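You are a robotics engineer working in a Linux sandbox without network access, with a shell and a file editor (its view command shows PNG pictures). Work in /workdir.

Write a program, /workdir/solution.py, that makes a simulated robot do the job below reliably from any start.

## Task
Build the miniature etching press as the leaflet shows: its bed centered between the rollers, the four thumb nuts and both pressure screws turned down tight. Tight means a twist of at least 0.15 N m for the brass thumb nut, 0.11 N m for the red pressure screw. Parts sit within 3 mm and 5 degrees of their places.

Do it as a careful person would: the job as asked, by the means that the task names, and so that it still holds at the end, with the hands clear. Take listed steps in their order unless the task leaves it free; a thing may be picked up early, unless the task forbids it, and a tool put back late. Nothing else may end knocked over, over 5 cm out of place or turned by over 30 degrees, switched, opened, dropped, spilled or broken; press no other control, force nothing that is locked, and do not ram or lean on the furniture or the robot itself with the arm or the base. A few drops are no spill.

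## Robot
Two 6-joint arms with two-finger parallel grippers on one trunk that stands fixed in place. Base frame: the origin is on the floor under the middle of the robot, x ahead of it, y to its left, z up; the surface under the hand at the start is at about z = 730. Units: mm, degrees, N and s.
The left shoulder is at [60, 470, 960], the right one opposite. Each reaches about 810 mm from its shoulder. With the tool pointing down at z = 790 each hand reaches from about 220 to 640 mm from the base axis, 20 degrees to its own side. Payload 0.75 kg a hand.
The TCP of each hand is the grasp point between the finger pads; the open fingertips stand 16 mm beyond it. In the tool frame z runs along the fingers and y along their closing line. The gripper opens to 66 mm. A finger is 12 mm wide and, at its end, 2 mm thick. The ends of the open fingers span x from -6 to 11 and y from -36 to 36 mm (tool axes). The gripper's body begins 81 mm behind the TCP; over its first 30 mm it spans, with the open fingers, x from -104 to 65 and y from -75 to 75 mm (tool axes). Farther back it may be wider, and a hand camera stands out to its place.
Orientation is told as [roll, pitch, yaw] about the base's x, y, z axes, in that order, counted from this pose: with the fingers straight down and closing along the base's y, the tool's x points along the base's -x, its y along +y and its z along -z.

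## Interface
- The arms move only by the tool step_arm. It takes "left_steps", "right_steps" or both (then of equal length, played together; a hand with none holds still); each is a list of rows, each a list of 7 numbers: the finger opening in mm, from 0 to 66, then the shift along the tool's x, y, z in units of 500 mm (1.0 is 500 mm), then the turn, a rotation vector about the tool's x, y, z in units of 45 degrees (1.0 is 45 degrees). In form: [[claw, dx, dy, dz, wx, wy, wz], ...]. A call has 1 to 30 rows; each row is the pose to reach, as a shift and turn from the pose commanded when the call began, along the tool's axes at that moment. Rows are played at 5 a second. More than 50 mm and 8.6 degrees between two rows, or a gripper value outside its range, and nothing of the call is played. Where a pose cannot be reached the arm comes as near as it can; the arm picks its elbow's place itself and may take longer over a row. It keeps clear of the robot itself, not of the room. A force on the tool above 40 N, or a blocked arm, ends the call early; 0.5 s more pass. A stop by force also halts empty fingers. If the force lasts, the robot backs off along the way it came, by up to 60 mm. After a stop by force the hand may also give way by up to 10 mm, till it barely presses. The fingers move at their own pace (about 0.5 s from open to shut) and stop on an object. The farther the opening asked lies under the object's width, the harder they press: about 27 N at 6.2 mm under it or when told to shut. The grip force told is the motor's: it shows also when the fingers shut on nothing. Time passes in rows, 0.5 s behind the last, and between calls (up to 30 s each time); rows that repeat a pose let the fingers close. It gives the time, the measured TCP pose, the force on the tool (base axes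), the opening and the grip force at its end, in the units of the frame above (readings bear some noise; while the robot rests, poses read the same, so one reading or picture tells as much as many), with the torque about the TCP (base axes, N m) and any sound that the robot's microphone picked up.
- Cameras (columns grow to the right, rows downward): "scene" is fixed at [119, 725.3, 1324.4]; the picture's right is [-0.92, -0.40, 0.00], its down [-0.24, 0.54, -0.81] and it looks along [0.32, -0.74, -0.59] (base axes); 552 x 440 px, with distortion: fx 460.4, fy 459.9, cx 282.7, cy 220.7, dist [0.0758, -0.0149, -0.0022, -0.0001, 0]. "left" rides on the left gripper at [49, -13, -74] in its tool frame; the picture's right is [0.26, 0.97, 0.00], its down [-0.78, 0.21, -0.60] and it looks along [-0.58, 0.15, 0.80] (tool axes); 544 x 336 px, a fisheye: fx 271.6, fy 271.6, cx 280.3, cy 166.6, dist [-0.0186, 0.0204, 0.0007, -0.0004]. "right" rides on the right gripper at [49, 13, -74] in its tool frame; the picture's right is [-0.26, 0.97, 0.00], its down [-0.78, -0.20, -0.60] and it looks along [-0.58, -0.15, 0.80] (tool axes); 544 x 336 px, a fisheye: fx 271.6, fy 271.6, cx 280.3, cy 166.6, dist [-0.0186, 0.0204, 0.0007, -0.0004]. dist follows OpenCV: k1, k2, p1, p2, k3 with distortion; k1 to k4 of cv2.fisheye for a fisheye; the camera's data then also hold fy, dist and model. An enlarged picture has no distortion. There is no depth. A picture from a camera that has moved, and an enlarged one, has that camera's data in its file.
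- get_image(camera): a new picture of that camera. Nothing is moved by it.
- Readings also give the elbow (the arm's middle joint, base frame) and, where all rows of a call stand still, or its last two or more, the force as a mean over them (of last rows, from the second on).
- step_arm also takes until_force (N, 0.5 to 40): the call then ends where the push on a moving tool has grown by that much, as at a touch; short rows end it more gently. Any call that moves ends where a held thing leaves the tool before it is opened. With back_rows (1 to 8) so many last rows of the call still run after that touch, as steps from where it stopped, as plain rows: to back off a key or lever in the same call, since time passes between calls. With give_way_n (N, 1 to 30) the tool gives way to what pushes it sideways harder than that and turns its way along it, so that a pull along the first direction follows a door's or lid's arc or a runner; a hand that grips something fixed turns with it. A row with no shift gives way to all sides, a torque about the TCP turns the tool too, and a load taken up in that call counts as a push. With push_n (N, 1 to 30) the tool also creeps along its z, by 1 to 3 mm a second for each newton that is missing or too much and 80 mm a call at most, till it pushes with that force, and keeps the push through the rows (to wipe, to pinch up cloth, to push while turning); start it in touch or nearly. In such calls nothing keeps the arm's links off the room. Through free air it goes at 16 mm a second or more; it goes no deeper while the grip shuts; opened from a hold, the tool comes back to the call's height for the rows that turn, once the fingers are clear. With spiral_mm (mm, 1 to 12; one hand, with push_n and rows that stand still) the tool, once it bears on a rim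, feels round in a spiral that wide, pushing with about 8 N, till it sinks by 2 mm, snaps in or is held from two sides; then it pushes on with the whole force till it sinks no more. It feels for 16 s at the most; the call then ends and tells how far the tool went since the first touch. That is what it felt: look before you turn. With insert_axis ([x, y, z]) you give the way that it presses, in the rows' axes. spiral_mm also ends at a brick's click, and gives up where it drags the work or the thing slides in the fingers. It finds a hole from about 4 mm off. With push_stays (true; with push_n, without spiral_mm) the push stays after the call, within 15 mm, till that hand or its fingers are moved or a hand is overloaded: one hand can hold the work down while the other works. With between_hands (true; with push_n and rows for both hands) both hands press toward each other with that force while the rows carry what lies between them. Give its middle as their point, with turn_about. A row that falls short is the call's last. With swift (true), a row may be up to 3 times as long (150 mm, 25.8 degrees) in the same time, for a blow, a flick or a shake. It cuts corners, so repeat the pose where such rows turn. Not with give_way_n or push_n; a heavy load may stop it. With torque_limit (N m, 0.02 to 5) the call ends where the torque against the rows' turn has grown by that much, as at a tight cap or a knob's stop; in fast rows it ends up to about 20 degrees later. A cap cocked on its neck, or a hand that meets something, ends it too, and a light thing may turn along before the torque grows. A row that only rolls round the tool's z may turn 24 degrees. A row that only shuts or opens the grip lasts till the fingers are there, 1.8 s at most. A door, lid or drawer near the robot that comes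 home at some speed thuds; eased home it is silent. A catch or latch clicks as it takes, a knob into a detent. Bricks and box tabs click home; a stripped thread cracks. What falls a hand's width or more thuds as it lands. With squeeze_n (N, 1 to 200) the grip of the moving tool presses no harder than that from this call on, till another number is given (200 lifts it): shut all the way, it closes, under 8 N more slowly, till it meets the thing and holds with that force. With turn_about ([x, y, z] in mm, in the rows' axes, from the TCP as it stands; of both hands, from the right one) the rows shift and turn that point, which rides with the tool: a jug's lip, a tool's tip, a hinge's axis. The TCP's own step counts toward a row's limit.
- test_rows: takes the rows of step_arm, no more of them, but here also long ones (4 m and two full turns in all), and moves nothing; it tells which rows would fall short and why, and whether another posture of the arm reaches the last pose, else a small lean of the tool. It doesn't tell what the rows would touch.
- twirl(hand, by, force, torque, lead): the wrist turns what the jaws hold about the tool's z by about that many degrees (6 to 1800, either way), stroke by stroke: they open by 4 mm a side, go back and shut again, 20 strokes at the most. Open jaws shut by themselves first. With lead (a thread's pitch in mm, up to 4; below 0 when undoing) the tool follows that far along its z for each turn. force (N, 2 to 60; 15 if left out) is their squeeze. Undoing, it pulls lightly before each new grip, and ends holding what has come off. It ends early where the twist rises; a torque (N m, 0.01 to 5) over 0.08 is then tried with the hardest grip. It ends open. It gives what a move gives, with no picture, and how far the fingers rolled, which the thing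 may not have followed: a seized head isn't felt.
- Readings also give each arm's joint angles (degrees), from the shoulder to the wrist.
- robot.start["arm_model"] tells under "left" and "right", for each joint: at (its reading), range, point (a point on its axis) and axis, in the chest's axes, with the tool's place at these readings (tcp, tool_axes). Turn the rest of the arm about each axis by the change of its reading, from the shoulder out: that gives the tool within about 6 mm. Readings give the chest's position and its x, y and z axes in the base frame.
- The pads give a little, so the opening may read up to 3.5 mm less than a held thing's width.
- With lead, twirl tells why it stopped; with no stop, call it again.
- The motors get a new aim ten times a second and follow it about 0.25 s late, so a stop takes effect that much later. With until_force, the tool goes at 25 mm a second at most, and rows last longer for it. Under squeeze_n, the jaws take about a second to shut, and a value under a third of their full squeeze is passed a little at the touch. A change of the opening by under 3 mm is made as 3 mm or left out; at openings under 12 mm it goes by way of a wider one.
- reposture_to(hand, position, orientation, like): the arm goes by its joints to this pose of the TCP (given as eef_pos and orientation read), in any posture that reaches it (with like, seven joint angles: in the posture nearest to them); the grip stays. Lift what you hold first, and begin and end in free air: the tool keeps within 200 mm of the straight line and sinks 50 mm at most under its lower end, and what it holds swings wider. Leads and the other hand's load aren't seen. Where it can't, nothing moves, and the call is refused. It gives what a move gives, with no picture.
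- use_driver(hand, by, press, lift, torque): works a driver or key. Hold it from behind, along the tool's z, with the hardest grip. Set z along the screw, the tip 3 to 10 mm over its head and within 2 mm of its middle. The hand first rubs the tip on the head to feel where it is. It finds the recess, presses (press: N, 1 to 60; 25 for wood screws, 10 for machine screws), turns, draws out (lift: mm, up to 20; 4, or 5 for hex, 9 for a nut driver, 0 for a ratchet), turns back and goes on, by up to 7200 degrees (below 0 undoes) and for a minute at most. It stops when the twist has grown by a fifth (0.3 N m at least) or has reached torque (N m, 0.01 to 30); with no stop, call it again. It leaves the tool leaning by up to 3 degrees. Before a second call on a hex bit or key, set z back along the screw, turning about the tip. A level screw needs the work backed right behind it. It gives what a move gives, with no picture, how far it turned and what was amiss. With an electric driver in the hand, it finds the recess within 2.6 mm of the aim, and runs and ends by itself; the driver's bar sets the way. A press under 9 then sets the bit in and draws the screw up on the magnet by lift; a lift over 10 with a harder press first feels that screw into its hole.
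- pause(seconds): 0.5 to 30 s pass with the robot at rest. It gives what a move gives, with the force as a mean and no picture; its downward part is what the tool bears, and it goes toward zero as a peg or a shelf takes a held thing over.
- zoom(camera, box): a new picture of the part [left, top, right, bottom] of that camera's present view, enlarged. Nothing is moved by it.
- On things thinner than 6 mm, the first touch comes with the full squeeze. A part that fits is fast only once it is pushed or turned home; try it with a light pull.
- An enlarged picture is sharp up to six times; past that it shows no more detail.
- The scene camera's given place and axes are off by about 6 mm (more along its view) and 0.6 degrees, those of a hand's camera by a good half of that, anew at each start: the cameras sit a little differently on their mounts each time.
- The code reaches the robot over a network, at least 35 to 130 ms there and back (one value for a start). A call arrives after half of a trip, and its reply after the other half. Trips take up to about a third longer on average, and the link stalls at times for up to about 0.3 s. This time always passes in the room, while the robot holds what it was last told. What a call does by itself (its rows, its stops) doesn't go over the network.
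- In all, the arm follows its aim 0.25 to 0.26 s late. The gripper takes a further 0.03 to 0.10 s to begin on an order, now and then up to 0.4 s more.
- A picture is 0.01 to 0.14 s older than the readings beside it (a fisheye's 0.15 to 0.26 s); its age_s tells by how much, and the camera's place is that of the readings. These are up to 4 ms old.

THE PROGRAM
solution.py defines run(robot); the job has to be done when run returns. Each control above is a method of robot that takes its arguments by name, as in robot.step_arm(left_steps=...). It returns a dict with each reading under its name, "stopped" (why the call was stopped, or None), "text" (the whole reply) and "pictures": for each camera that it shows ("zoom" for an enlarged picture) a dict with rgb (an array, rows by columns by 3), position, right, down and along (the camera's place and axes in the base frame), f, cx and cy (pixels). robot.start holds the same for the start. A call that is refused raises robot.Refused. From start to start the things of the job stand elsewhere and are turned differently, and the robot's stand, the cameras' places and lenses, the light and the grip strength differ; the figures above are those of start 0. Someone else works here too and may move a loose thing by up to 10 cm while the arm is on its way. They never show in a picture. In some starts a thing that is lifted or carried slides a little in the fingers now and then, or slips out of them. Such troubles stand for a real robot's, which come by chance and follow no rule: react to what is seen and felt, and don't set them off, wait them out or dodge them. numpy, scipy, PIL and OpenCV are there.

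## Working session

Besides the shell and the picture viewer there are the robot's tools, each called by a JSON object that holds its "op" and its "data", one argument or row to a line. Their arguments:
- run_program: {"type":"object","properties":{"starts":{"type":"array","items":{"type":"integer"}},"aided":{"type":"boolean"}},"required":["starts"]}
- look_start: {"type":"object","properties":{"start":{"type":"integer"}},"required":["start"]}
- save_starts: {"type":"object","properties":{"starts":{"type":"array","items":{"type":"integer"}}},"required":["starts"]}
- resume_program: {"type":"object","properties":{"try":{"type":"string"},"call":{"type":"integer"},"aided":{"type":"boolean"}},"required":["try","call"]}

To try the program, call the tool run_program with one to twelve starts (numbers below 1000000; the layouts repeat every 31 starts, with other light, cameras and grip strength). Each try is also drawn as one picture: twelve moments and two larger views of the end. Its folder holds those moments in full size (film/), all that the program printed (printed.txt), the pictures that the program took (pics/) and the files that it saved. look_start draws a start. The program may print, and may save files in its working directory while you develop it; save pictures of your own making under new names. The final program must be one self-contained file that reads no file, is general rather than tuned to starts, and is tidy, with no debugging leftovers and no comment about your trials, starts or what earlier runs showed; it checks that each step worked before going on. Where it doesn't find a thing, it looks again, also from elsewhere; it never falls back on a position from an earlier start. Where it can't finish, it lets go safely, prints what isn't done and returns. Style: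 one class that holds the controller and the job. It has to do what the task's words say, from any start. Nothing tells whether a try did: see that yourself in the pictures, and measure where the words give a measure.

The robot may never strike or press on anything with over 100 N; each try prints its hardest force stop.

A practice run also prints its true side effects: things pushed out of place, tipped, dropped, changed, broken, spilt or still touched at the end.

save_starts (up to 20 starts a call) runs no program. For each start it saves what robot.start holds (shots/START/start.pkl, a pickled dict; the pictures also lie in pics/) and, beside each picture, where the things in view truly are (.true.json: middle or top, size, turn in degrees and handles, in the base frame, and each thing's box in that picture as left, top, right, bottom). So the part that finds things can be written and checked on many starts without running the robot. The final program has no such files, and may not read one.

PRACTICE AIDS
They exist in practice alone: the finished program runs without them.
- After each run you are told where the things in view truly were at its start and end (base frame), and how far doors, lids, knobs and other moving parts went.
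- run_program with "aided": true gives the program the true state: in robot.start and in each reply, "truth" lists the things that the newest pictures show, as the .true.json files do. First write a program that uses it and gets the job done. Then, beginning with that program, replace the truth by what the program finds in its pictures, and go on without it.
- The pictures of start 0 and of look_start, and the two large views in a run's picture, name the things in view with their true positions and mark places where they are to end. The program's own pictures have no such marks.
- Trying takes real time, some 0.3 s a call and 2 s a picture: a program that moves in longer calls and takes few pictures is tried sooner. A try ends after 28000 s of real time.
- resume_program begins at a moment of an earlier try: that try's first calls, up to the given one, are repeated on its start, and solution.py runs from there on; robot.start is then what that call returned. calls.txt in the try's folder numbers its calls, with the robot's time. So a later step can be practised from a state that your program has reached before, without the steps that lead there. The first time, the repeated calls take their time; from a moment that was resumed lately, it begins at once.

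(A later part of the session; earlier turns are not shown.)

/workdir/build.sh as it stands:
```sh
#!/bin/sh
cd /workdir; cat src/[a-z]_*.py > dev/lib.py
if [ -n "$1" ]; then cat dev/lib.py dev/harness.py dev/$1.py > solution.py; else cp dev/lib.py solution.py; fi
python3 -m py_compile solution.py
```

```bash
cd /workdir; ./build.sh full && wc -l solution.py && cat dev/full.py && cat dev/nt.sh && cat dev/seatstats.py | head -40
```

```text
2011 solution.py
def run(robot):
    s=Dev(robot)
    try: s.build()
    finally: s.save()
#!/bin/sh
# notes of run $1 between calls $2 and $3 (brief unless $4)
awk -v a=$2 -v b=$3 '{n=($1+0>0)?$1+0:n} n>=a&&n<=b' runs/$1/notes.txt | if [ -z "$4" ]; then grep -v "absorb\|roll -"; else cat; fi | sed 's/np.float64//g; s/  */ /g' | cut -c1-${W:-190}
import re,sys,glob,numpy as np,collections
np.set_printoptions(precision=1,suppress=True)
D=collections.defaultdict(list)
Z={'lower bearing':26.9,'handwheel roller':29.6,'bed':47.2,'plain roller':64.2,'upper bearing':67.6,'bridge':87.2,'thumb nut':99.1,'pressure screw':101}
for pat in sys.argv[1:]:
  for f in sorted(glob.glob(f'/workdir/runs/{pat}*/notes.txt')):
    for l in open(f):
        m=re.match(r'(\d+) seated (-?\d) (.*?) \[(.*?)\] (\S+) TRUE \[(.*?)\]',l)
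        if m and int(m[2])>0:
            k=m[3]; v=np.array(m[4].split(),float); t=np.array(m[6].split(),float)
            if k in('lower bearing','upper bearing','bridge','pressure screw','thumb nut'): t[1]-=42*np.sign(t[1])
            if k=='thumb nut': t[0]-=30*np.sign(t[0])
            if k=='handwheel roller': t[1]+=10
            t[2]-=Z[k]
            D[k].append((v,t,f.split('/')[-2],m[1]))
for k,a in D.items():
    v=np.array([x[0] for x in a]); t=np.array([x[1] for x in a])
    print(k,len(a),'true mean',t.mean(0),'sd',t.std(0),'max',np.abs(t).max(0),'| vis-true sd',(v-t).std(0),'max',np.abs(v-t).max(0))
    for x in a:
        if np.linalg.norm(x[1][:2])>2.2: print('    ',x[2],x[3],x[0],x[1])
```

{"op": "run_program", "data": {
  "starts": [93,94,96,98,100,102,103,104,107,108,109,111],
  "aided": true
}}

```text
start 93: the program ran to its end; ended at 1815 s after 1160 calls; force stops 0; side effects: none; picture: runs/046_start93/film.png
truly, at the start (base frame, mm): handwheel roller middle [567.0, -182.0, 755.0], turned -78.0 degrees; miniature press bed middle [525.0, 153.0, 734.0], turned -96.0 degrees; plain steel roller middle [631.0, -158.0, 755.0], turned -78.0 degrees; brass lower bearing middle [387.0, -50.0, 739.0], turned -52.0 degrees; black upper bearing middle [461.0, 235.0, 741.0], turned 49.0 degrees; press bridge middle [509.0, 373.0, 736.0], turned 41.0 degrees; brass lower bearing middle [623.0, 229.0, 739.0], turned 142.0 degrees; black upper bearing middle [547.0, 237.0, 741.0], turned -111.0 degrees; press bridge middle [367.0, 377.0, 736.0], turned -75.0 degrees; brass thumb nut middle [458.0, -87.0, 737.0], turned -87.0 degrees; brass thumb nut middle [347.0, -114.0, 737.0], turned -63.0 degrees; red pressure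 screw middle [482.0, -220.0, 758.0], turned -107.0 degrees; brass thumb nut middle [387.0, -219.0, 737.0], turned -67.0 degrees; brass thumb nut middle [333.0, -214.0, 737.0], turned -107.0 degrees; red pressure screw middle [467.0, -270.0, 758.0], turned -107.0 degrees; screw block middle [475.0, -245.0, 741.0], turned -107.0 degrees
truly, at the end (base frame, mm): handwheel roller middle [322.0, -26.0, 759.0], turned -83.0 degrees; miniature press bed middle [321.0, -18.0, 776.0], turned -83.0 degrees; plain steel roller middle [320.0, -18.0, 793.0], turned -83.0 degrees; brass lower bearing middle [327.0, -59.0, 756.0], turned -83.0 degrees; black upper bearing middle [326.0, -59.0, 796.0], turned 97.0 degrees; press bridge middle [325.0, -58.0, 817.0], turned 98.0 degrees; brass lower bearing middle [316.0, 25.0, 756.0], turned 97.0 degrees; black upper bearing middle [315.0, 24.0, 796.0], turned -83.0 degrees; press bridge middle [314.0, 25.0, 817.0], turned -82.0 degrees; brass thumb nut middle [345.0, 29.0, 828.0], turned 103.0 degrees; brass thumb nut middle [285.0, 21.0, 827.0], turned 158.0 degrees; red pressure screw middle [314.0, 25.0, 830.0], turned 137.0 degrees; brass thumb nut middle [356.0, -55.0, 828.0], turned 18.0 degrees; brass thumb nut middle [296.0, -62.0, 827.0], turned -96.0 degrees; red pressure screw middle [325.0, -58.0, 830.0], turned -40.0 degrees; screw block middle [476.0, -245.0, 741.0], turned -108.0 degrees

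start 94: the program ran to its end; ended at 1587 s after 994 calls; force stops 0; side effects: none; picture: runs/046_start94/film.png
truly, at the start (base frame, mm): handwheel roller middle [582.0, -178.0, 755.0], turned -82.0 degrees; miniature press bed middle [537.0, 205.0, 734.0], turned -84.0 degrees; plain steel roller middle [648.0, -158.0, 755.0], turned -82.0 degrees; brass lower bearing middle [529.0, 379.0, 739.0], turned -123.0 degrees; black upper bearing middle [406.0, 282.0, 741.0], turned -50.0 degrees; press bridge middle [560.0, 136.0, 736.0], turned -88.0 degrees; brass lower bearing middle [387.0, 208.0, 739.0], turned 127.0 degrees; black upper bearing middle [739.0, 252.0, 741.0], turned 33.0 degrees; press bridge middle [659.0, 422.0, 736.0], turned -19.0 degrees; brass thumb nut middle [429.0, -98.0, 737.0], turned -74.0 degrees; brass thumb nut middle [388.0, -21.0, 737.0], turned -91.0 degrees; red pressure screw middle [490.0, -243.0, 758.0], turned -95.0 degrees; brass thumb nut middle [371.0, -202.0, 737.0], turned -99.0 degrees; brass thumb nut middle [503.0, -137.0, 737.0], turned -103.0 degrees; red pressure screw middle [485.0, -294.0, 758.0], turned -95.0 degrees; miniature press frame middle [515.0, 30.0, 782.0], turned -90.0 degrees
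truly, at the end (base frame, mm): handwheel roller middle [310.0, -31.0, 759.0], turned -86.0 degrees; miniature press bed middle [309.0, -22.0, 776.0], turned -86.0 degrees; plain steel roller middle [308.0, -22.0, 792.0], turned -86.0 degrees; brass lower bearing middle [306.0, 20.0, 756.0], turned -86.0 degrees; black upper bearing middle [311.0, -64.0, 796.0], turned 94.0 degrees; press bridge middle [311.0, -63.0, 817.0], turned -86.0 degrees; brass lower bearing middle [312.0, -64.0, 756.0], turned -86.0 degrees; black upper bearing middle [306.0, 20.0, 796.0], turned -86.0 degrees; press bridge middle [305.0, 20.0, 817.0], turned 94.0 degrees; brass thumb nut middle [335.0, 23.0, 828.0], turned 86.0 degrees; brass thumb nut middle [341.0, -61.0, 828.0], turned -34.0 degrees; red pressure screw middle [305.0, 20.0, 830.0], turned 148.0 degrees; brass thumb nut middle [275.0, 18.0, 827.0], turned 174.0 degrees; red pressure screw middle [311.0, -63.0, 830.0], turned -32.0 degrees; screw block middle [487.0, -269.0, 741.0], turned -95.0 degrees

start 96: the program ran to its end; ended at 1779 s after 1132 calls; force stops 0; side effects: none; picture: runs/046_start96/film.png
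truly, at the start (base frame, mm): handwheel roller middle [587.0, -328.0, 755.0], turned -85.0 degrees; miniature press bed middle [570.0, 10.0, 734.0], turned -83.0 degrees; plain steel roller middle [654.0, -312.0, 755.0], turned -85.0 degrees; brass lower bearing middle [425.0, 84.0, 739.0], turned 142.0 degrees; black upper bearing middle [363.0, 18.0, 741.0], turned -45.0 degrees; press bridge middle [406.0, 170.0, 736.0], turned 113.0 degrees; brass lower bearing middle [339.0, 243.0, 739.0], turned 71.0 degrees; black upper bearing middle [486.0, 189.0, 741.0], turned -148.0 degrees; press bridge middle [627.0, 130.0, 736.0], turned 7.0 degrees; brass thumb nut middle [492.0, -292.0, 737.0], turned -121.0 degrees; brass thumb nut middle [518.0, -334.0, 737.0], turned -106.0 degrees; red pressure screw middle [492.0, -431.0, 758.0], turned -99.0 degrees; brass thumb nut middle [368.0, -335.0, 737.0], turned -69.0 degrees; brass thumb nut middle [378.0, -430.0, 737.0], turned -61.0 degrees; red pressure screw middle [483.0, -482.0, 758.0], turned -99.0 degrees; screw block middle [488.0, -456.0, 741.0], turned -99.0 degrees
truly, at the end (base frame, mm): handwheel roller middle [333.0, -24.0, 759.0], turned -93.0 degrees; miniature press bed middle [334.0, -14.0, 776.0], turned -92.0 degrees; plain steel roller middle [333.0, -14.0, 793.0], turned -93.0 degrees; brass lower bearing middle [332.0, -56.0, 756.0], turned -93.0 degrees; black upper bearing middle [335.0, 28.0, 796.0], turned 87.0 degrees; press bridge middle [330.0, -55.0, 817.0], turned 87.0 degrees; brass lower bearing middle [335.0, 27.0, 756.0], turned 87.0 degrees; black upper bearing middle [331.0, -57.0, 796.0], turned -93.0 degrees; press bridge middle [334.0, 27.0, 817.0], turned -93.0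 degrees; brass thumb nut middle [365.0, 26.0, 828.0], turned 50.0 degrees; brass thumb nut middle [301.0, -55.0, 827.0], turned -77.0 degrees; red pressure screw middle [334.0, 27.0, 830.0], turned 164.0 degrees; brass thumb nut middle [305.0, 29.0, 827.0], turned -162.0 degrees; brass thumb nut middle [361.0, -57.0, 828.0], turned 41.0 degrees; red pressure screw middle [330.0, -55.0, 830.0], turned -16.0 degrees; screw block middle [488.0, -456.0, 741.0], turned -100.0 degrees
117 STOP step_arm stopped in row 2 (right hand): the held thing left the tool; the commanded pose is now the measured one
121 once more: stopped in row 2 (right hand): the held thing left the tool; the commanded pose is now the measured one
156 once more: the frame's way isn't clear
226 once more: the lower bearing is not where it was

start 98: the program ran to its end; ended at 2163 s after 2037 calls; force stops 0; side effects: ep shoe1 on the floor; picture: runs/046_start98/film.png
truly, at the start (base frame, mm): handwheel roller middle [513.0, -127.0, 755.0], turned -85.0 degrees; miniature press bed middle [485.0, 263.0, 734.0], turned -87.0 degrees; plain steel roller middle [580.0, -111.0, 755.0], turned -85.0 degrees; brass lower bearing middle [320.0, 248.0, 739.0], turned -75.0 degrees; black upper bearing middle [315.0, 191.0, 741.0], turned 168.0 degrees; press bridge middle [462.0, 406.0, 736.0], turned -91.0 degrees; brass lower bearing middle [716.0, 293.0, 739.0], turned -24.0 degrees; black upper bearing middle [268.0, 264.0, 741.0], turned 30.0 degrees; press bridge middle [573.0, 346.0, 736.0], turned 120.0 degrees; brass thumb nut middle [363.0, -53.0, 737.0], turned -129.0 degrees; brass thumb nut middle [283.0, -79.0, 737.0], turned -77.0 degrees; red pressure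 screw middle [434.0, -236.0, 758.0], turned -99.0 degrees; brass thumb nut middle [324.0, -166.0, 737.0], turned -5.0 degrees; brass thumb nut middle [366.0, -112.0, 737.0], turned -97.0 degrees; red pressure screw middle [426.0, -288.0, 758.0], turned -99.0 degrees; screw block middle [430.0, -262.0, 741.0], turned -99.0 degrees
truly, at the end (base frame, mm): handwheel roller middle [313.0, -24.0, 760.0], turned -84.0 degrees; miniature press bed middle [312.0, -15.0, 777.0], turned -84.0 degrees; plain steel roller middle [313.0, -16.0, 794.0], turned -85.0 degrees; brass lower bearing middle [316.0, -58.0, 757.0], turned 96.0 degrees; black upper bearing middle [316.0, -58.0, 797.0], turned 96.0 degrees; press bridge middle [462.0, 406.0, 736.0], turned -91.0 degrees; brass lower bearing middle [308.0, 26.0, 757.0], turned -84.0 degrees; press bridge middle [573.0, 346.0, 736.0], turned 120.0 degrees; brass thumb nut middle [497.0, -378.0, 737.0], turned -161.0 degrees; brass thumb nut middle [498.0, -479.0, 737.0], turned -142.0 degrees; red pressure screw middle [434.0, -236.0, 758.0], turned -99.0 degrees; brass thumb nut middle [324.0, -166.0, 737.0], turned -5.0 degrees; brass thumb nut middle [366.0, -112.0, 737.0], turned -97.0 degrees; red pressure screw middle [426.0, -288.0, 758.0], turned -99.0 degrees; screw block middle [430.0, -262.0, 741.0], turned -99.0 degrees
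539 STOP step_arm stopped in row 4 (left hand): the held thing left the tool; the commanded pose is now the measured one
539 once more: stopped in row 4 (left hand): the held thing left the tool; the commanded pose is now the measured one
642 once more: no upper bearing can be found
751 once more: no upper bearing can be found
856 once more: no upper bearing can be found
1069 once more: no upper bearing can be found
1180 once more: no upper bearing can be found
1285 once more: no upper bearing can be found
1495 once more: no upper bearing can be found
1605 once more: no upper bearing can be found
1711 once more: no upper bearing can be found
1921 once more: no upper bearing can be found
2031 once more: no upper bearing can be found
Stopped: no upper bearing can be found. Not done: put in the upper bearing; put in the bridge; put in the bridge; check the bed; turn down a thumb nut; turn down a thumb nut; turn down a thumb nut; turn down a thumb nut; turn down a pressure screw; turn down a pressure screw.

start 100: the program ran to its end; ended at 1563 s after 992 calls; force stops 0; side effects: none; picture: runs/046_start100/film.png
truly, at the start (base frame, mm): handwheel roller middle [572.0, -225.0, 755.0], turned -90.0 degrees; miniature press bed middle [525.0, 167.0, 734.0], turned -93.0 degrees; plain steel roller middle [640.0, -215.0, 755.0], turned -90.0 degrees; brass lower bearing middle [595.0, 275.0, 739.0], turned 38.0 degrees; black upper bearing middle [680.0, 246.0, 741.0], turned -134.0 degrees; press bridge middle [334.0, 172.0, 736.0], turned -29.0 degrees; brass lower bearing middle [426.0, 87.0, 739.0], turned 95.0 degrees; black upper bearing middle [708.0, 188.0, 741.0], turned 70.0 degrees; press bridge middle [521.0, 353.0, 736.0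], turned -176.0 degrees; brass thumb nut middle [483.0, -180.0, 737.0], turned -81.0 degrees; brass thumb nut middle [338.0, -112.0, 737.0], turned -81.0 degrees; red pressure screw middle [492.0, -306.0, 758.0], turned -88.0 degrees; brass thumb nut middle [440.0, -123.0, 737.0], turned -51.0 degrees; brass thumb nut middle [418.0, -242.0, 737.0], turned -157.0 degrees; red pressure screw middle [494.0, -358.0, 758.0], turned -88.0 degrees; miniature press frame middle [515.0, -20.0, 782.0], turned -90.0 degrees
truly, at the end (base frame, mm): handwheel roller middle [315.0, -35.0, 759.0], turned -90.0 degrees; miniature press bed middle [315.0, -24.0, 776.0], turned -90.0 degrees; plain steel roller middle [315.0, -25.0, 793.0], turned -90.0 degrees; brass lower bearing middle [316.0, 17.0, 756.0], turned 90.0 degrees; black upper bearing middle [315.0, -67.0, 796.0], turned 90.0 degrees; press bridge middle [316.0, -67.0, 817.0], turned -90.0 degrees; brass lower bearing middle [316.0, -67.0, 756.0], turned 90.0 degrees; black upper bearing middle [315.0, 17.0, 796.0], turned -90.0 degrees; press bridge middle [314.0, 17.0, 817.0], turned -91.0 degrees; brass thumb nut middle [285.0, -67.0, 827.0], turned -64.0 degrees; brass thumb nut middle [345.0, 17.0, 828.0], turned 29.0 degrees; red pressure screw middle [314.0, 17.0, 830.0], turned -177.0 degrees; brass thumb nut middle [285.0, 17.0, 827.0], turned -155.0 degrees; brass thumb nut middle [345.0, -67.0, 828.0], turned -88.0 degrees; red pressure screw middle [315.0, -67.0, 830.0], turned -14.0 degrees; screw block middle [494.0, -332.0, 741.0], turned -88.0 degrees
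436 once more: the upper bearing is not where it was

start 102: the program ran to its end; ended at 1763 s after 1139 calls; force stops 0; side effects: none; picture: runs/046_start102/film.png
truly, at the start (base frame, mm): handwheel roller middle [575.0, -199.0, 755.0], turned -95.0 degrees; miniature press bed middle [503.0, 173.0, 734.0], turned -84.0 degrees; plain steel roller middle [644.0, -195.0, 755.0], turned -95.0 degrees; brass lower bearing middle [482.0, -64.0, 739.0], turned -39.0 degrees; black upper bearing middle [355.0, 284.0, 741.0], turned 112.0 degrees; press bridge middle [354.0, 103.0, 736.0], turned -171.0 degrees; brass lower bearing middle [510.0, 390.0, 739.0], turned -86.0 degrees; black upper bearing middle [675.0, 349.0, 741.0], turned 135.0 degrees; press bridge middle [564.0, 312.0, 736.0], turned -85.0 degrees; brass thumb nut middle [320.0, -56.0, 737.0], turned -110.0 degrees; brass thumb nut middle [444.0, -134.0, 737.0], turned -75.0 degrees; red pressure screw middle [508.0, -168.0, 739.0], turned 11.0 degrees; brass thumb nut middle [397.0, -148.0, 737.0], turned -108.0 degrees; brass thumb nut middle [386.0, -283.0, 737.0], turned -63.0 degrees; red pressure screw middle [497.0, -254.0, 758.0], turned -101.0 degrees; miniature press frame middle [515.0, 30.0, 782.0], turned -90.0 degrees
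truly, at the end (base frame, mm): handwheel roller middle [317.0, -23.0, 759.0], turned -84.0 degrees; miniature press bed middle [315.0, -14.0, 776.0], turned -84.0 degrees; plain steel roller middle [315.0, -14.0, 793.0], turned -84.0 degrees; brass lower bearing middle [320.0, -55.0, 756.0], turned -84.0 degrees; black upper bearing middle [320.0, -56.0, 796.0], turned -84.0 degrees; press bridge middle [311.0, 28.0, 817.0], turned -84.0 degrees; brass lower bearing middle [312.0, 28.0, 756.0], turned -84.0 degrees; black upper bearing middle [311.0, 27.0, 796.0], turned 96.0 degrees; press bridge middle [320.0, -55.0, 817.0], turned -84.0 degrees; brass thumb nut middle [349.0, -53.0, 828.0], turned -65.0 degrees; brass thumb nut middle [341.0, 31.0, 828.0], turned 73.0 degrees; red pressure screw middle [311.0, 28.0, 830.0], turned -163.0 degrees; brass thumb nut middle [281.0, 25.0, 827.0], turned 155.0 degrees; brass thumb nut middle [289.0, -59.0, 827.0], turned -49.0 degrees; red pressure screw middle [320.0, -55.0, 830.0], turned -32.0 degrees; screw block middle [503.0, -228.0, 741.0], turned -100.0 degrees
93 once more: the thumb nut is not where it was
939 once more: the pressure screw is out of reach
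969 once more: no pressure screw can be found
1008 once more: no pressure screw can be found

start 103: the program ran to its end; ended at 1645 s after 1049 calls; force stops 0; side effects: none; picture: runs/046_start103/film.png
truly, at the start (base frame, mm): handwheel roller middle [500.0, -240.0, 755.0], turned -99.0 degrees; miniature press bed middle [507.0, 84.0, 734.0], turned -81.0 degrees; plain steel roller middle [569.0, -240.0, 755.0], turned -99.0 degrees; brass lower bearing middle [309.0, -88.0, 739.0], turned -121.0 degrees; black upper bearing middle [661.0, 258.0, 741.0], turned 45.0 degrees; press bridge middle [328.0, 42.0, 736.0], turned -149.0 degrees; brass lower bearing middle [397.0, 311.0, 739.0], turned 174.0 degrees; black upper bearing middle [350.0, 118.0, 741.0], turned 113.0 degrees; press bridge middle [572.0, 222.0, 736.0], turned -87.0 degrees; brass thumb nut middle [417.0, -241.0, 737.0], turned -23.0 degrees; brass thumb nut middle [303.0, -169.0, 737.0], turned -81.0 degrees; red pressure screw middle [428.0, -369.0, 758.0], turned -71.0 degrees; brass thumb nut middle [299.0, -271.0, 737.0], turned -106.0 degrees; brass thumb nut middle [349.0, -250.0, 737.0], turned -114.0 degrees; red pressure screw middle [445.0, -418.0, 758.0], turned -71.0 degrees; miniature press frame middle [465.0, -70.0, 782.0], turned -90.0 degrees
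truly, at the end (base frame, mm): handwheel roller middle [276.0, -39.0, 759.0], turned -93.0 degrees; miniature press bed middle [277.0, -30.0, 776.0], turned 88.0 degrees; plain steel roller middle [276.0, -28.0, 793.0], turned -92.0 degrees; brass lower bearing middle [275.0, -71.0, 756.0], turned -92.0 degrees; black upper bearing middle [278.0, 13.0, 796.0], turned 88.0 degrees; press bridge middle [274.0, -72.0, 817.0], turned -93.0 degrees; black upper bearing middle [274.0, -71.0, 796.0], turned -92.0 degrees; press bridge middle [277.0, 12.0, 817.0], turned -93.0 degrees; brass thumb nut middle [248.0, 14.0, 827.0], turned -116.0 degrees; brass thumb nut middle [308.0, 12.0, 828.0], turned 76.0 degrees; red pressure screw middle [277.0, 12.0, 830.0], turned -165.0 degrees; brass thumb nut middle [304.0, -72.0, 828.0], turned -44.0 degrees; brass thumb nut middle [244.0, -70.0, 827.0], turned -102.0 degrees; red pressure screw middle [274.0, -72.0, 830.0], turned 12.0 degrees; screw block middle [437.0, -394.0, 741.0], turned -71.0 degrees; roller rest middle [535.0, -233.0, 743.0], turned -99.0 degrees

start 104: the program ran to its end; ended at 1793 s after 1158 calls; force stops 0; side effects: none; picture: runs/046_start104/film.png
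truly, at the start (base frame, mm): handwheel roller middle [486.0, -211.0, 755.0], turned -65.0 degrees; miniature press bed middle [441.0, 117.0, 734.0], turned -77.0 degrees; plain steel roller middle [543.0, -173.0, 755.0], turned -65.0 degrees; brass lower bearing middle [519.0, 220.0, 739.0], turned -112.0 degrees; black upper bearing middle [349.0, -10.0, 741.0], turned 155.0 degrees; press bridge middle [520.0, 429.0, 736.0], turned 176.0 degrees; brass lower bearing middle [603.0, 187.0, 739.0], turned 153.0 degrees; black upper bearing middle [381.0, -66.0, 741.0], turned -31.0 degrees; press bridge middle [334.0, 307.0, 736.0], turned 28.0 degrees; brass thumb nut middle [401.0, -158.0, 737.0], turned -71.0 degrees; brass thumb nut middle [331.0, -118.0, 737.0], turned -99.0 degrees; red pressure screw middle [502.0, -352.0, 758.0], turned -118.0 degrees; brass thumb nut middle [314.0, -201.0, 737.0], turned -64.0 degrees; brass thumb nut middle [417.0, -314.0, 737.0], turned -74.0 degrees; red pressure screw middle [477.0, -398.0, 758.0], turned -118.0 degrees; miniature press frame middle [515.0, -20.0, 782.0], turned -90.0 degrees
truly, at the end (base frame, mm): handwheel roller middle [309.0, -30.0, 758.0], turned -88.0 degrees; miniature press bed middle [309.0, -21.0, 776.0], turned -88.0 degrees; plain steel roller middle [308.0, -20.0, 792.0], turned -88.0 degrees; brass lower bearing middle [310.0, -62.0, 756.0], turned -88.0 degrees; black upper bearing middle [309.0, -62.0, 796.0], turned 92.0 degrees; press bridge middle [307.0, 21.0, 817.0], turned -88.0 degrees; brass lower bearing middle [308.0, 22.0, 756.0], turned 92.0 degrees; black upper bearing middle [307.0, 22.0, 796.0], turned 92.0 degrees; press bridge middle [310.0, -62.0, 817.0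], turned 92.0 degrees; brass thumb nut middle [276.0, 21.0, 827.0], turned -169.0 degrees; brass thumb nut middle [336.0, 23.0, 828.0], turned 13.0 degrees; red pressure screw middle [307.0, 21.0, 830.0], turned 134.0 degrees; brass thumb nut middle [279.0, -63.0, 827.0], turned -60.0 degrees; brass thumb nut middle [339.0, -61.0, 828.0], turned 9.0 degrees; red pressure screw middle [309.0, -62.0, 830.0], turned -40.0 degrees; screw block middle [489.0, -375.0, 741.0], turned -118.0 degrees

start 107: the program ran to its end; ended at 1799 s after 1164 calls; force stops 0; side effects: none; picture: runs/046_start107/film.png
truly, at the start (base frame, mm): handwheel roller middle [415.0, -108.0, 755.0], turned -93.0 degrees; miniature press bed middle [449.0, 260.0, 734.0], turned -97.0 degrees; plain steel roller middle [484.0, -102.0, 755.0], turned -93.0 degrees; brass lower bearing middle [562.0, -19.0, 739.0], turned 61.0 degrees; black upper bearing middle [244.0, 203.0, 741.0], turned -141.0 degrees; press bridge middle [429.0, 444.0, 736.0], turned -27.0 degrees; brass lower bearing middle [720.0, 297.0, 739.0], turned 130.0 degrees; black upper bearing middle [234.0, 18.0, 741.0], turned -31.0 degrees; press bridge middle [295.0, 360.0, 736.0], turned 140.0 degrees; brass thumb nut middle [272.0, -37.0, 737.0], turned -81.0 degrees; brass thumb nut middle [293.0, -107.0, 737.0], turned 19.0 degrees; red pressure screw middle [473.0, -230.0, 758.0], turned -65.0 degrees; brass thumb nut middle [354.0, -193.0, 737.0], turned -59.0 degrees; brass thumb nut middle [222.0, -96.0, 737.0], turned -86.0 degrees; red pressure screw middle [495.0, -277.0, 758.0], turned -65.0 degrees; miniature press frame middle [415.0, 80.0, 782.0], turned -90.0 degrees
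truly, at the end (base frame, mm): handwheel roller middle [287.0, -18.0, 760.0], turned -85.0 degrees; miniature press bed middle [286.0, -9.0, 777.0], turned 95.0 degrees; plain steel roller middle [286.0, -9.0, 794.0], turned -85.0 degrees; black upper bearing middle [282.0, 33.0, 797.0], turned -86.0 degrees; press bridge middle [281.0, 33.0, 818.0], turned -85.0 degrees; brass lower bearing middle [282.0, 33.0, 757.0], turned 95.0 degrees; press bridge middle [290.0, -51.0, 818.0], turned 95.0 degrees; brass thumb nut middle [252.0, 31.0, 829.0], turned 164.0 degrees; brass thumb nut middle [312.0, 36.0, 829.0], turned 142.0 degrees; red pressure screw middle [281.0, 33.0, 831.0], turned 178.0 degrees; brass thumb nut middle [259.0, -53.0, 829.0], turned -56.0 degrees; brass thumb nut middle [319.0, -48.0, 829.0], turned -154.0 degrees; red pressure screw middle [290.0, -51.0, 831.0], turned 1.0 degrees; screw block middle [484.0, -254.0, 741.0], turned -65.0 degrees; roller rest middle [449.0, -98.0, 743.0], turned -93.0 degrees
580 once more: there is no room for the fingers

start 108: the program ran to its end; ended at 1724 s after 1135 calls; force stops 0; side effects: none; picture: runs/046_start108/film.png
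truly, at the start (base frame, mm): handwheel roller middle [503.0, -116.0, 755.0], turned -78.0 degrees; miniature press bed middle [416.0, 201.0, 734.0], turned -88.0 degrees; plain steel roller middle [567.0, -93.0, 755.0], turned -78.0 degrees; brass lower bearing middle [689.0, 288.0, 739.0], turned 81.0 degrees; black upper bearing middle [295.0, 69.0, 741.0], turned 52.0 degrees; press bridge middle [446.0, 274.0, 736.0], turned -74.0 degrees; brass lower bearing middle [415.0, 399.0, 739.0], turned -142.0 degrees; black upper bearing middle [277.0, 241.0, 741.0], turned -57.0 degrees; press bridge middle [672.0, 417.0, 736.0], turned -94.0 degrees; brass thumb nut middle [263.0, 4.0, 737.0], turned -114.0 degrees; brass thumb nut middle [420.0, -42.0, 737.0], turned -127.0 degrees; red pressure screw middle [543.0, -246.0, 758.0], turned -104.0 degrees; brass thumb nut middle [415.0, -181.0, 737.0], turned -78.0 degrees; brass thumb nut middle [364.0, -134.0, 737.0], turned -63.0 degrees; red pressure screw middle [530.0, -297.0, 758.0], turned -104.0 degrees; miniature press frame middle [465.0, 80.0, 782.0], turned -90.0 degrees
truly, at the end (base frame, mm): handwheel roller middle [310.0, -22.0, 760.0], turned -84.0 degrees; miniature press bed middle [309.0, -12.0, 777.0], turned -84.0 degrees; plain steel roller middle [309.0, -12.0, 794.0], turned -84.0 degrees; brass lower bearing middle [305.0, 30.0, 757.0], turned -84.0 degrees; black upper bearing middle [305.0, 30.0, 797.0], turned 96.0 degrees; press bridge middle [313.0, -53.0, 818.0], turned -84.0 degrees; brass lower bearing middle [313.0, -53.0, 757.0], turned -84.0 degrees; black upper bearing middle [313.0, -54.0, 797.0], turned 96.0 degrees; press bridge middle [304.0, 29.0, 818.0], turned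 -84.0 degrees; brass thumb nut middle [343.0, -50.0, 829.0], turned -45.0 degrees; brass thumb nut middle [334.0, 33.0, 829.0], turned -70.0 degrees; red pressure screw middle [304.0, 29.0, 831.0], turned 147.0 degrees; brass thumb nut middle [283.0, -57.0, 829.0], turned -51.0 degrees; brass thumb nut middle [275.0, 27.0, 829.0], turned -161.0 degrees; red pressure screw middle [313.0, -53.0, 831.0], turned -17.0 degrees; screw block middle [538.0, -271.0, 741.0], turned -106.0 degrees

start 109: the program ran to its end; ended at 1490 s after 968 calls; force stops 0; side effects: none; picture: runs/046_start109/film.png
truly, at the start (base frame, mm): handwheel roller middle [495.0, -195.0, 755.0], turned -77.0 degrees; miniature press bed middle [563.0, 165.0, 734.0], turned 33.0 degrees; plain steel roller middle [559.0, -170.0, 755.0], turned -77.0 degrees; brass lower bearing middle [361.0, -58.0, 739.0], turned 11.0 degrees; black upper bearing middle [638.0, 311.0, 741.0], turned -79.0 degrees; press bridge middle [385.0, -110.0, 736.0], turned 97.0 degrees; brass lower bearing middle [442.0, 264.0, 739.0], turned 7.0 degrees; black upper bearing middle [443.0, 132.0, 741.0], turned -60.0 degrees; press bridge middle [490.0, 380.0, 736.0], turned 67.0 degrees; brass thumb nut middle [318.0, -47.0, 737.0], turned -127.0 degrees; brass thumb nut middle [389.0, -152.0, 737.0], turned -95.0 degrees; red pressure screw middle [480.0, -336.0, 758.0], turned -96.0 degrees; brass thumb nut middle [319.0, -191.0, 737.0], turned -87.0 degrees; brass thumb nut middle [414.0, -208.0, 737.0], turned -118.0 degrees; red pressure screw middle [475.0, -388.0, 758.0], turned -96.0 degrees; roller rest middle [525.0, -176.0, 743.0], turned -77.0 degrees
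truly, at the end (base frame, mm): handwheel roller middle [308.0, -28.0, 758.0], turned -88.0 degrees; miniature press bed middle [307.0, -18.0, 776.0], turned 92.0 degrees; plain steel roller middle [307.0, -18.0, 792.0], turned -88.0 degrees; black upper bearing middle [306.0, 24.0, 796.0], turned -88.0 degrees; press bridge middle [308.0, -59.0, 817.0], turned 92.0 degrees; brass lower bearing middle [307.0, 24.0, 756.0], turned 92.0 degrees; black upper bearing middle [309.0, -60.0, 796.0], turned -88.0 degrees; press bridge middle [307.0, 24.0, 817.0], turned 92.0 degrees; brass thumb nut middle [338.0, -59.0, 828.0], turned -68.0 degrees; brass thumb nut middle [336.0, 25.0, 828.0], turned 55.0 degrees; red pressure screw middle [306.0, 24.0, 830.0], turned 161.0 degrees; brass thumb nut middle [276.0, 23.0, 827.0], turned 174.0 degrees; brass thumb nut middle [278.0, -61.0, 827.0], turned -109.0 degrees; red pressure screw middle [308.0, -59.0, 830.0], turned -16.0 degrees; screw block middle [478.0, -362.0, 741.0], turned -96.0 degrees; roller rest middle [523.0, -177.0, 743.0], turned -77.0 degrees
437 once more: the upper bearing isn't down in its place

start 111: the program ran to its end; ended at 1725 s after 1109 calls; force stops 0; side effects: none; picture: runs/046_start111/film.png
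truly, at the start (base frame, mm): handwheel roller middle [449.0, -106.0, 755.0], turned -63.0 degrees; miniature press bed middle [414.0, 252.0, 734.0], turned -101.0 degrees; plain steel roller middle [505.0, -66.0, 755.0], turned -63.0 degrees; brass lower bearing middle [335.0, 377.0, 739.0], turned -129.0 degrees; black upper bearing middle [275.0, 174.0, 741.0], turned -155.0 degrees; press bridge middle [620.0, 395.0, 736.0], turned -75.0 degrees; brass lower bearing middle [551.0, 291.0, 739.0], turned -5.0 degrees; black upper bearing middle [416.0, 485.0, 741.0], turned 173.0 degrees; press bridge middle [439.0, 373.0, 736.0], turned -135.0 degrees; brass thumb nut middle [306.0, -47.0, 737.0], turned -120.0 degrees; brass thumb nut middle [215.0, -85.0, 737.0], turned -94.0 degrees; red pressure screw middle [452.0, -254.0, 758.0], turned -76.0 degrees; brass thumb nut middle [345.0, -137.0, 737.0], turned -108.0 degrees; brass thumb nut middle [351.0, -201.0, 737.0], turned -59.0 degrees; red pressure screw middle [464.0, -305.0, 758.0], turned -76.0 degrees; miniature press frame middle [415.0, 80.0, 782.0], turned -90.0 degrees
truly, at the end (base frame, mm): handwheel roller middle [290.0, -17.0, 760.0], turned -85.0 degrees; miniature press bed middle [288.0, -8.0, 777.0], turned -85.0 degrees; plain steel roller middle [288.0, -8.0, 794.0], turned -84.0 degrees; brass lower bearing middle [284.0, 34.0, 757.0], turned -84.0 degrees; black upper bearing middle [292.0, -50.0, 797.0], turned -85.0 degrees; press bridge middle [284.0, 33.0, 818.0], turned -85.0 degrees; black upper bearing middle [284.0, 33.0, 797.0], turned 96.0 degrees; press bridge middle [292.0, -50.0, 818.0], turned -85.0 degrees; brass thumb nut middle [322.0, -47.0, 829.0], turned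 124.0 degrees; brass thumb nut middle [262.0, -53.0, 829.0], turned 135.0 degrees; red pressure screw middle [284.0, 33.0, 831.0], turned 174.0 degrees; brass thumb nut middle [314.0, 37.0, 829.0], turned 62.0 degrees; brass thumb nut middle [254.0, 31.0, 829.0], turned -158.0 degrees; red pressure screw middle [292.0, -50.0, 831.0], turned 2.0 degrees; screw block middle [458.0, -280.0, 741.0], turned -76.0 degrees
149 once more: the thumb nut is not where it was
166 once more: there is no room for the fingers
531 once more: the upper bearing isn't down in its place
```

```bash
cd /workdir; W=170 dev/nt.sh 046_start98 505 560 all; sed -n '520,545p' runs/046_start98/calls.txt | cut -c1-200; grep -c "JUTS OUT" runs/046*/notes.txt
```

```text
505 see frame s0.87 n249 t0.80 b0.00 [-0.01 0.09 0.53 0.13 0.08 -0.04]
505 absorb left frame score 0.87 chi 0.7 inn [-0.16 0.31 0.53 0.13 0.08 -0.01] [-0.58 0.3 -0.34 0.6 0.17 -2.43] [313.76 -16.26 5.85]
507 sink 4.7 short -2.5 moved [ 0.3 0.61 -7.21] F [2.1, -3.8, 1.8]
511 sink 11.4 short -2.3 moved [ 0.51 -0.37 -13.71] F [2.9, -5.1, 5.0]
511 inserted [ 0.82 -0.2 2.97 0.73 1.42 0.2 ]
515 rise 40 [ 0.41 0.57 41.51]
515 let go upper bearing [ 0.2 0.1 -0.5] [ 0.6 -1.1 0. ] [-0.1 0.3 0. ] [ 0.7 -0.1 41.5]
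516 see frame s0.87 n353 t0.90 b0.00 [-0.02 0.06 1.12 0.13 -0.03 0.01]
516 absorb left frame score 0.87 chi 1.0 inn [-0.08 0.26 1.12 0.13 -0.03 -0.02] [-0.6 0.37 -0.35 0.63 0.08 -2.43] [313.84 -16.45 5.88]
517 see_seated True s0.86 upper bearing [ 0.83 -42.41 67.64] tilt 0.5
517 seated 1 upper bearing [ 0.83 -0.41 0.04] 0.5 TRUE [ 0.6 -42.3 67. ]
517 ==== MARK lay upper bearing t 708.0
523 see frame s0.91 n370 t0.89 b0.00 [-0.25 0.63 -1.84 -0.01 0.04 -0.01]
523 absorb right frame score 0.91 chi 0.3 inn [-0.54 0.48 -1.84 -0.01 0.04 -0.02] [ 0.8 0.25 -0.1 -2.43 -1. 0.33] [314.12 -16.27 5.9 ]
524 see_seated True s0.91 plain roller [ 1.15 -0.26 64.41] tilt 0.4
524 seated 1 plain roller [ 1.15 -0.26 0.21] 0.6 TRUE [ 2. -0.2 64. ]
524 ==== MARK recheck plain roller t 715.6
524 -- take left upper bearing [266.75 263.87 741. ] cost 0.0 tilt 0 t 715.6
529 see upper bearing s0.86 n269 t0.82 b0.00 [-3.57 -2.73 -0.63 -0.77 0.88 0.04]
529 absorb left upper bearing score 0.86 chi 0.7 inn [ 0.34 -0.03 -0.63 -0.76 0.88 -0.04] [-0.64 0.34 -0.45 0.67 0.22 -2.42] 
531 hop err [ 1.12 -1.54 1.16] [-0.26 -0.45 -0.36] droop [ 0.16 0.3 0.26 -0.29 0.34 0.76]
532 see upper bearing s0.80 n654 t0.60 b0.05 [ 0.27 0.61 0.16 0.2 1.37 -0.23]
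532 absorb left upper bearing score 0.80 chi 0.7 inn [-0.63 -0.1 0.16 0.2 1.37 0.01] [-0.64 0.37 -0.46 0.64 0.36 -2.41] 
533 hop err [ 0.33 1.35 -1.11] [0.18 0.09 0.12] droop [-0.04 0.41 0.3 -0.11 0.27 0.34]
534 see upper bearing s0.83 n681 t0.77 b0.02 [ 0.13 -0.17 -0.76 -0.97 1.34 -0.03]
534 absorb left upper bearing score 0.83 chi 2.4 inn [-0.96 -0.35 -0.76 -0.97 1.34 -0.05] [-0.63 0.22 -0.33 0.67 0.46 -2.39] 
535 sink 9.2 short -0.0 moved [-0.16 -0.15 -9.25] F [-2.0, 2.5, 3.0]
537 rise 40 [ 2.01 -0.71 40.51]
538 held upper bea s0.78 n528 change [-0.8 0.05 0.4 0.35 1.52 0.22] pos [ 2.66 -0.05 20.77] w 18.3
538 -- insert left upper bearing [ 0. 42. 67.6] t 734.3
539 STOP stopped in row 4 (left hand): the held thing left the tool; the commanded pose is now the measured one
539 SOUND heard: thud, thud
539 !!!! FAILED RuntimeError('stopped in row 4 (left hand): the held thing left the tool; the commanded pose is now the measured one') t 736.6 ['lay', 'insert', 'insert',
558 id -upper bea s0.37 n183 b0.04 i0.85 t0.58 w0.78 [228.21 254.57 741. ]
520 712.9 s step_arm
521 714.7 s reposture_to
522 715.6 s step_arm
523 715.7 s zoom
524 715.9 s zoom
525 718.0 s reposture_to
526 719.0 s step_arm
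527 720.5 s reposture_to
528 721.9 s step_arm
529 721.9 s zoom
530 722.1 s get_image
531 725.8 s step_arm
532 725.8 s zoom
533 729.6 s step_arm
534 729.6 s zoom
535 731.1 s step_arm
536 732.1 s step_arm
537 734.3 s step_arm
538 734.3 s zoom
539 736.6 s step_arm
540 737.9 s step_arm
541 738.9 s step_arm
542 740.4 s reposture_to
543 741.4 s step_arm
544 741.4 s get_image
545 743.3 s reposture_to
runs/046_start100/notes.txt:0
runs/046_start102/notes.txt:0
runs/046_start103/notes.txt:0
runs/046_start104/notes.txt:0
runs/046_start107/notes.txt:0
runs/046_start108/notes.txt:0
runs/046_start109/notes.txt:0
runs/046_start111/notes.txt:0
runs/046_start93/notes.txt:0
runs/046_start94/notes.txt:0
runs/046_start96/notes.txt:0
runs/046_start98/notes.txt:0
```

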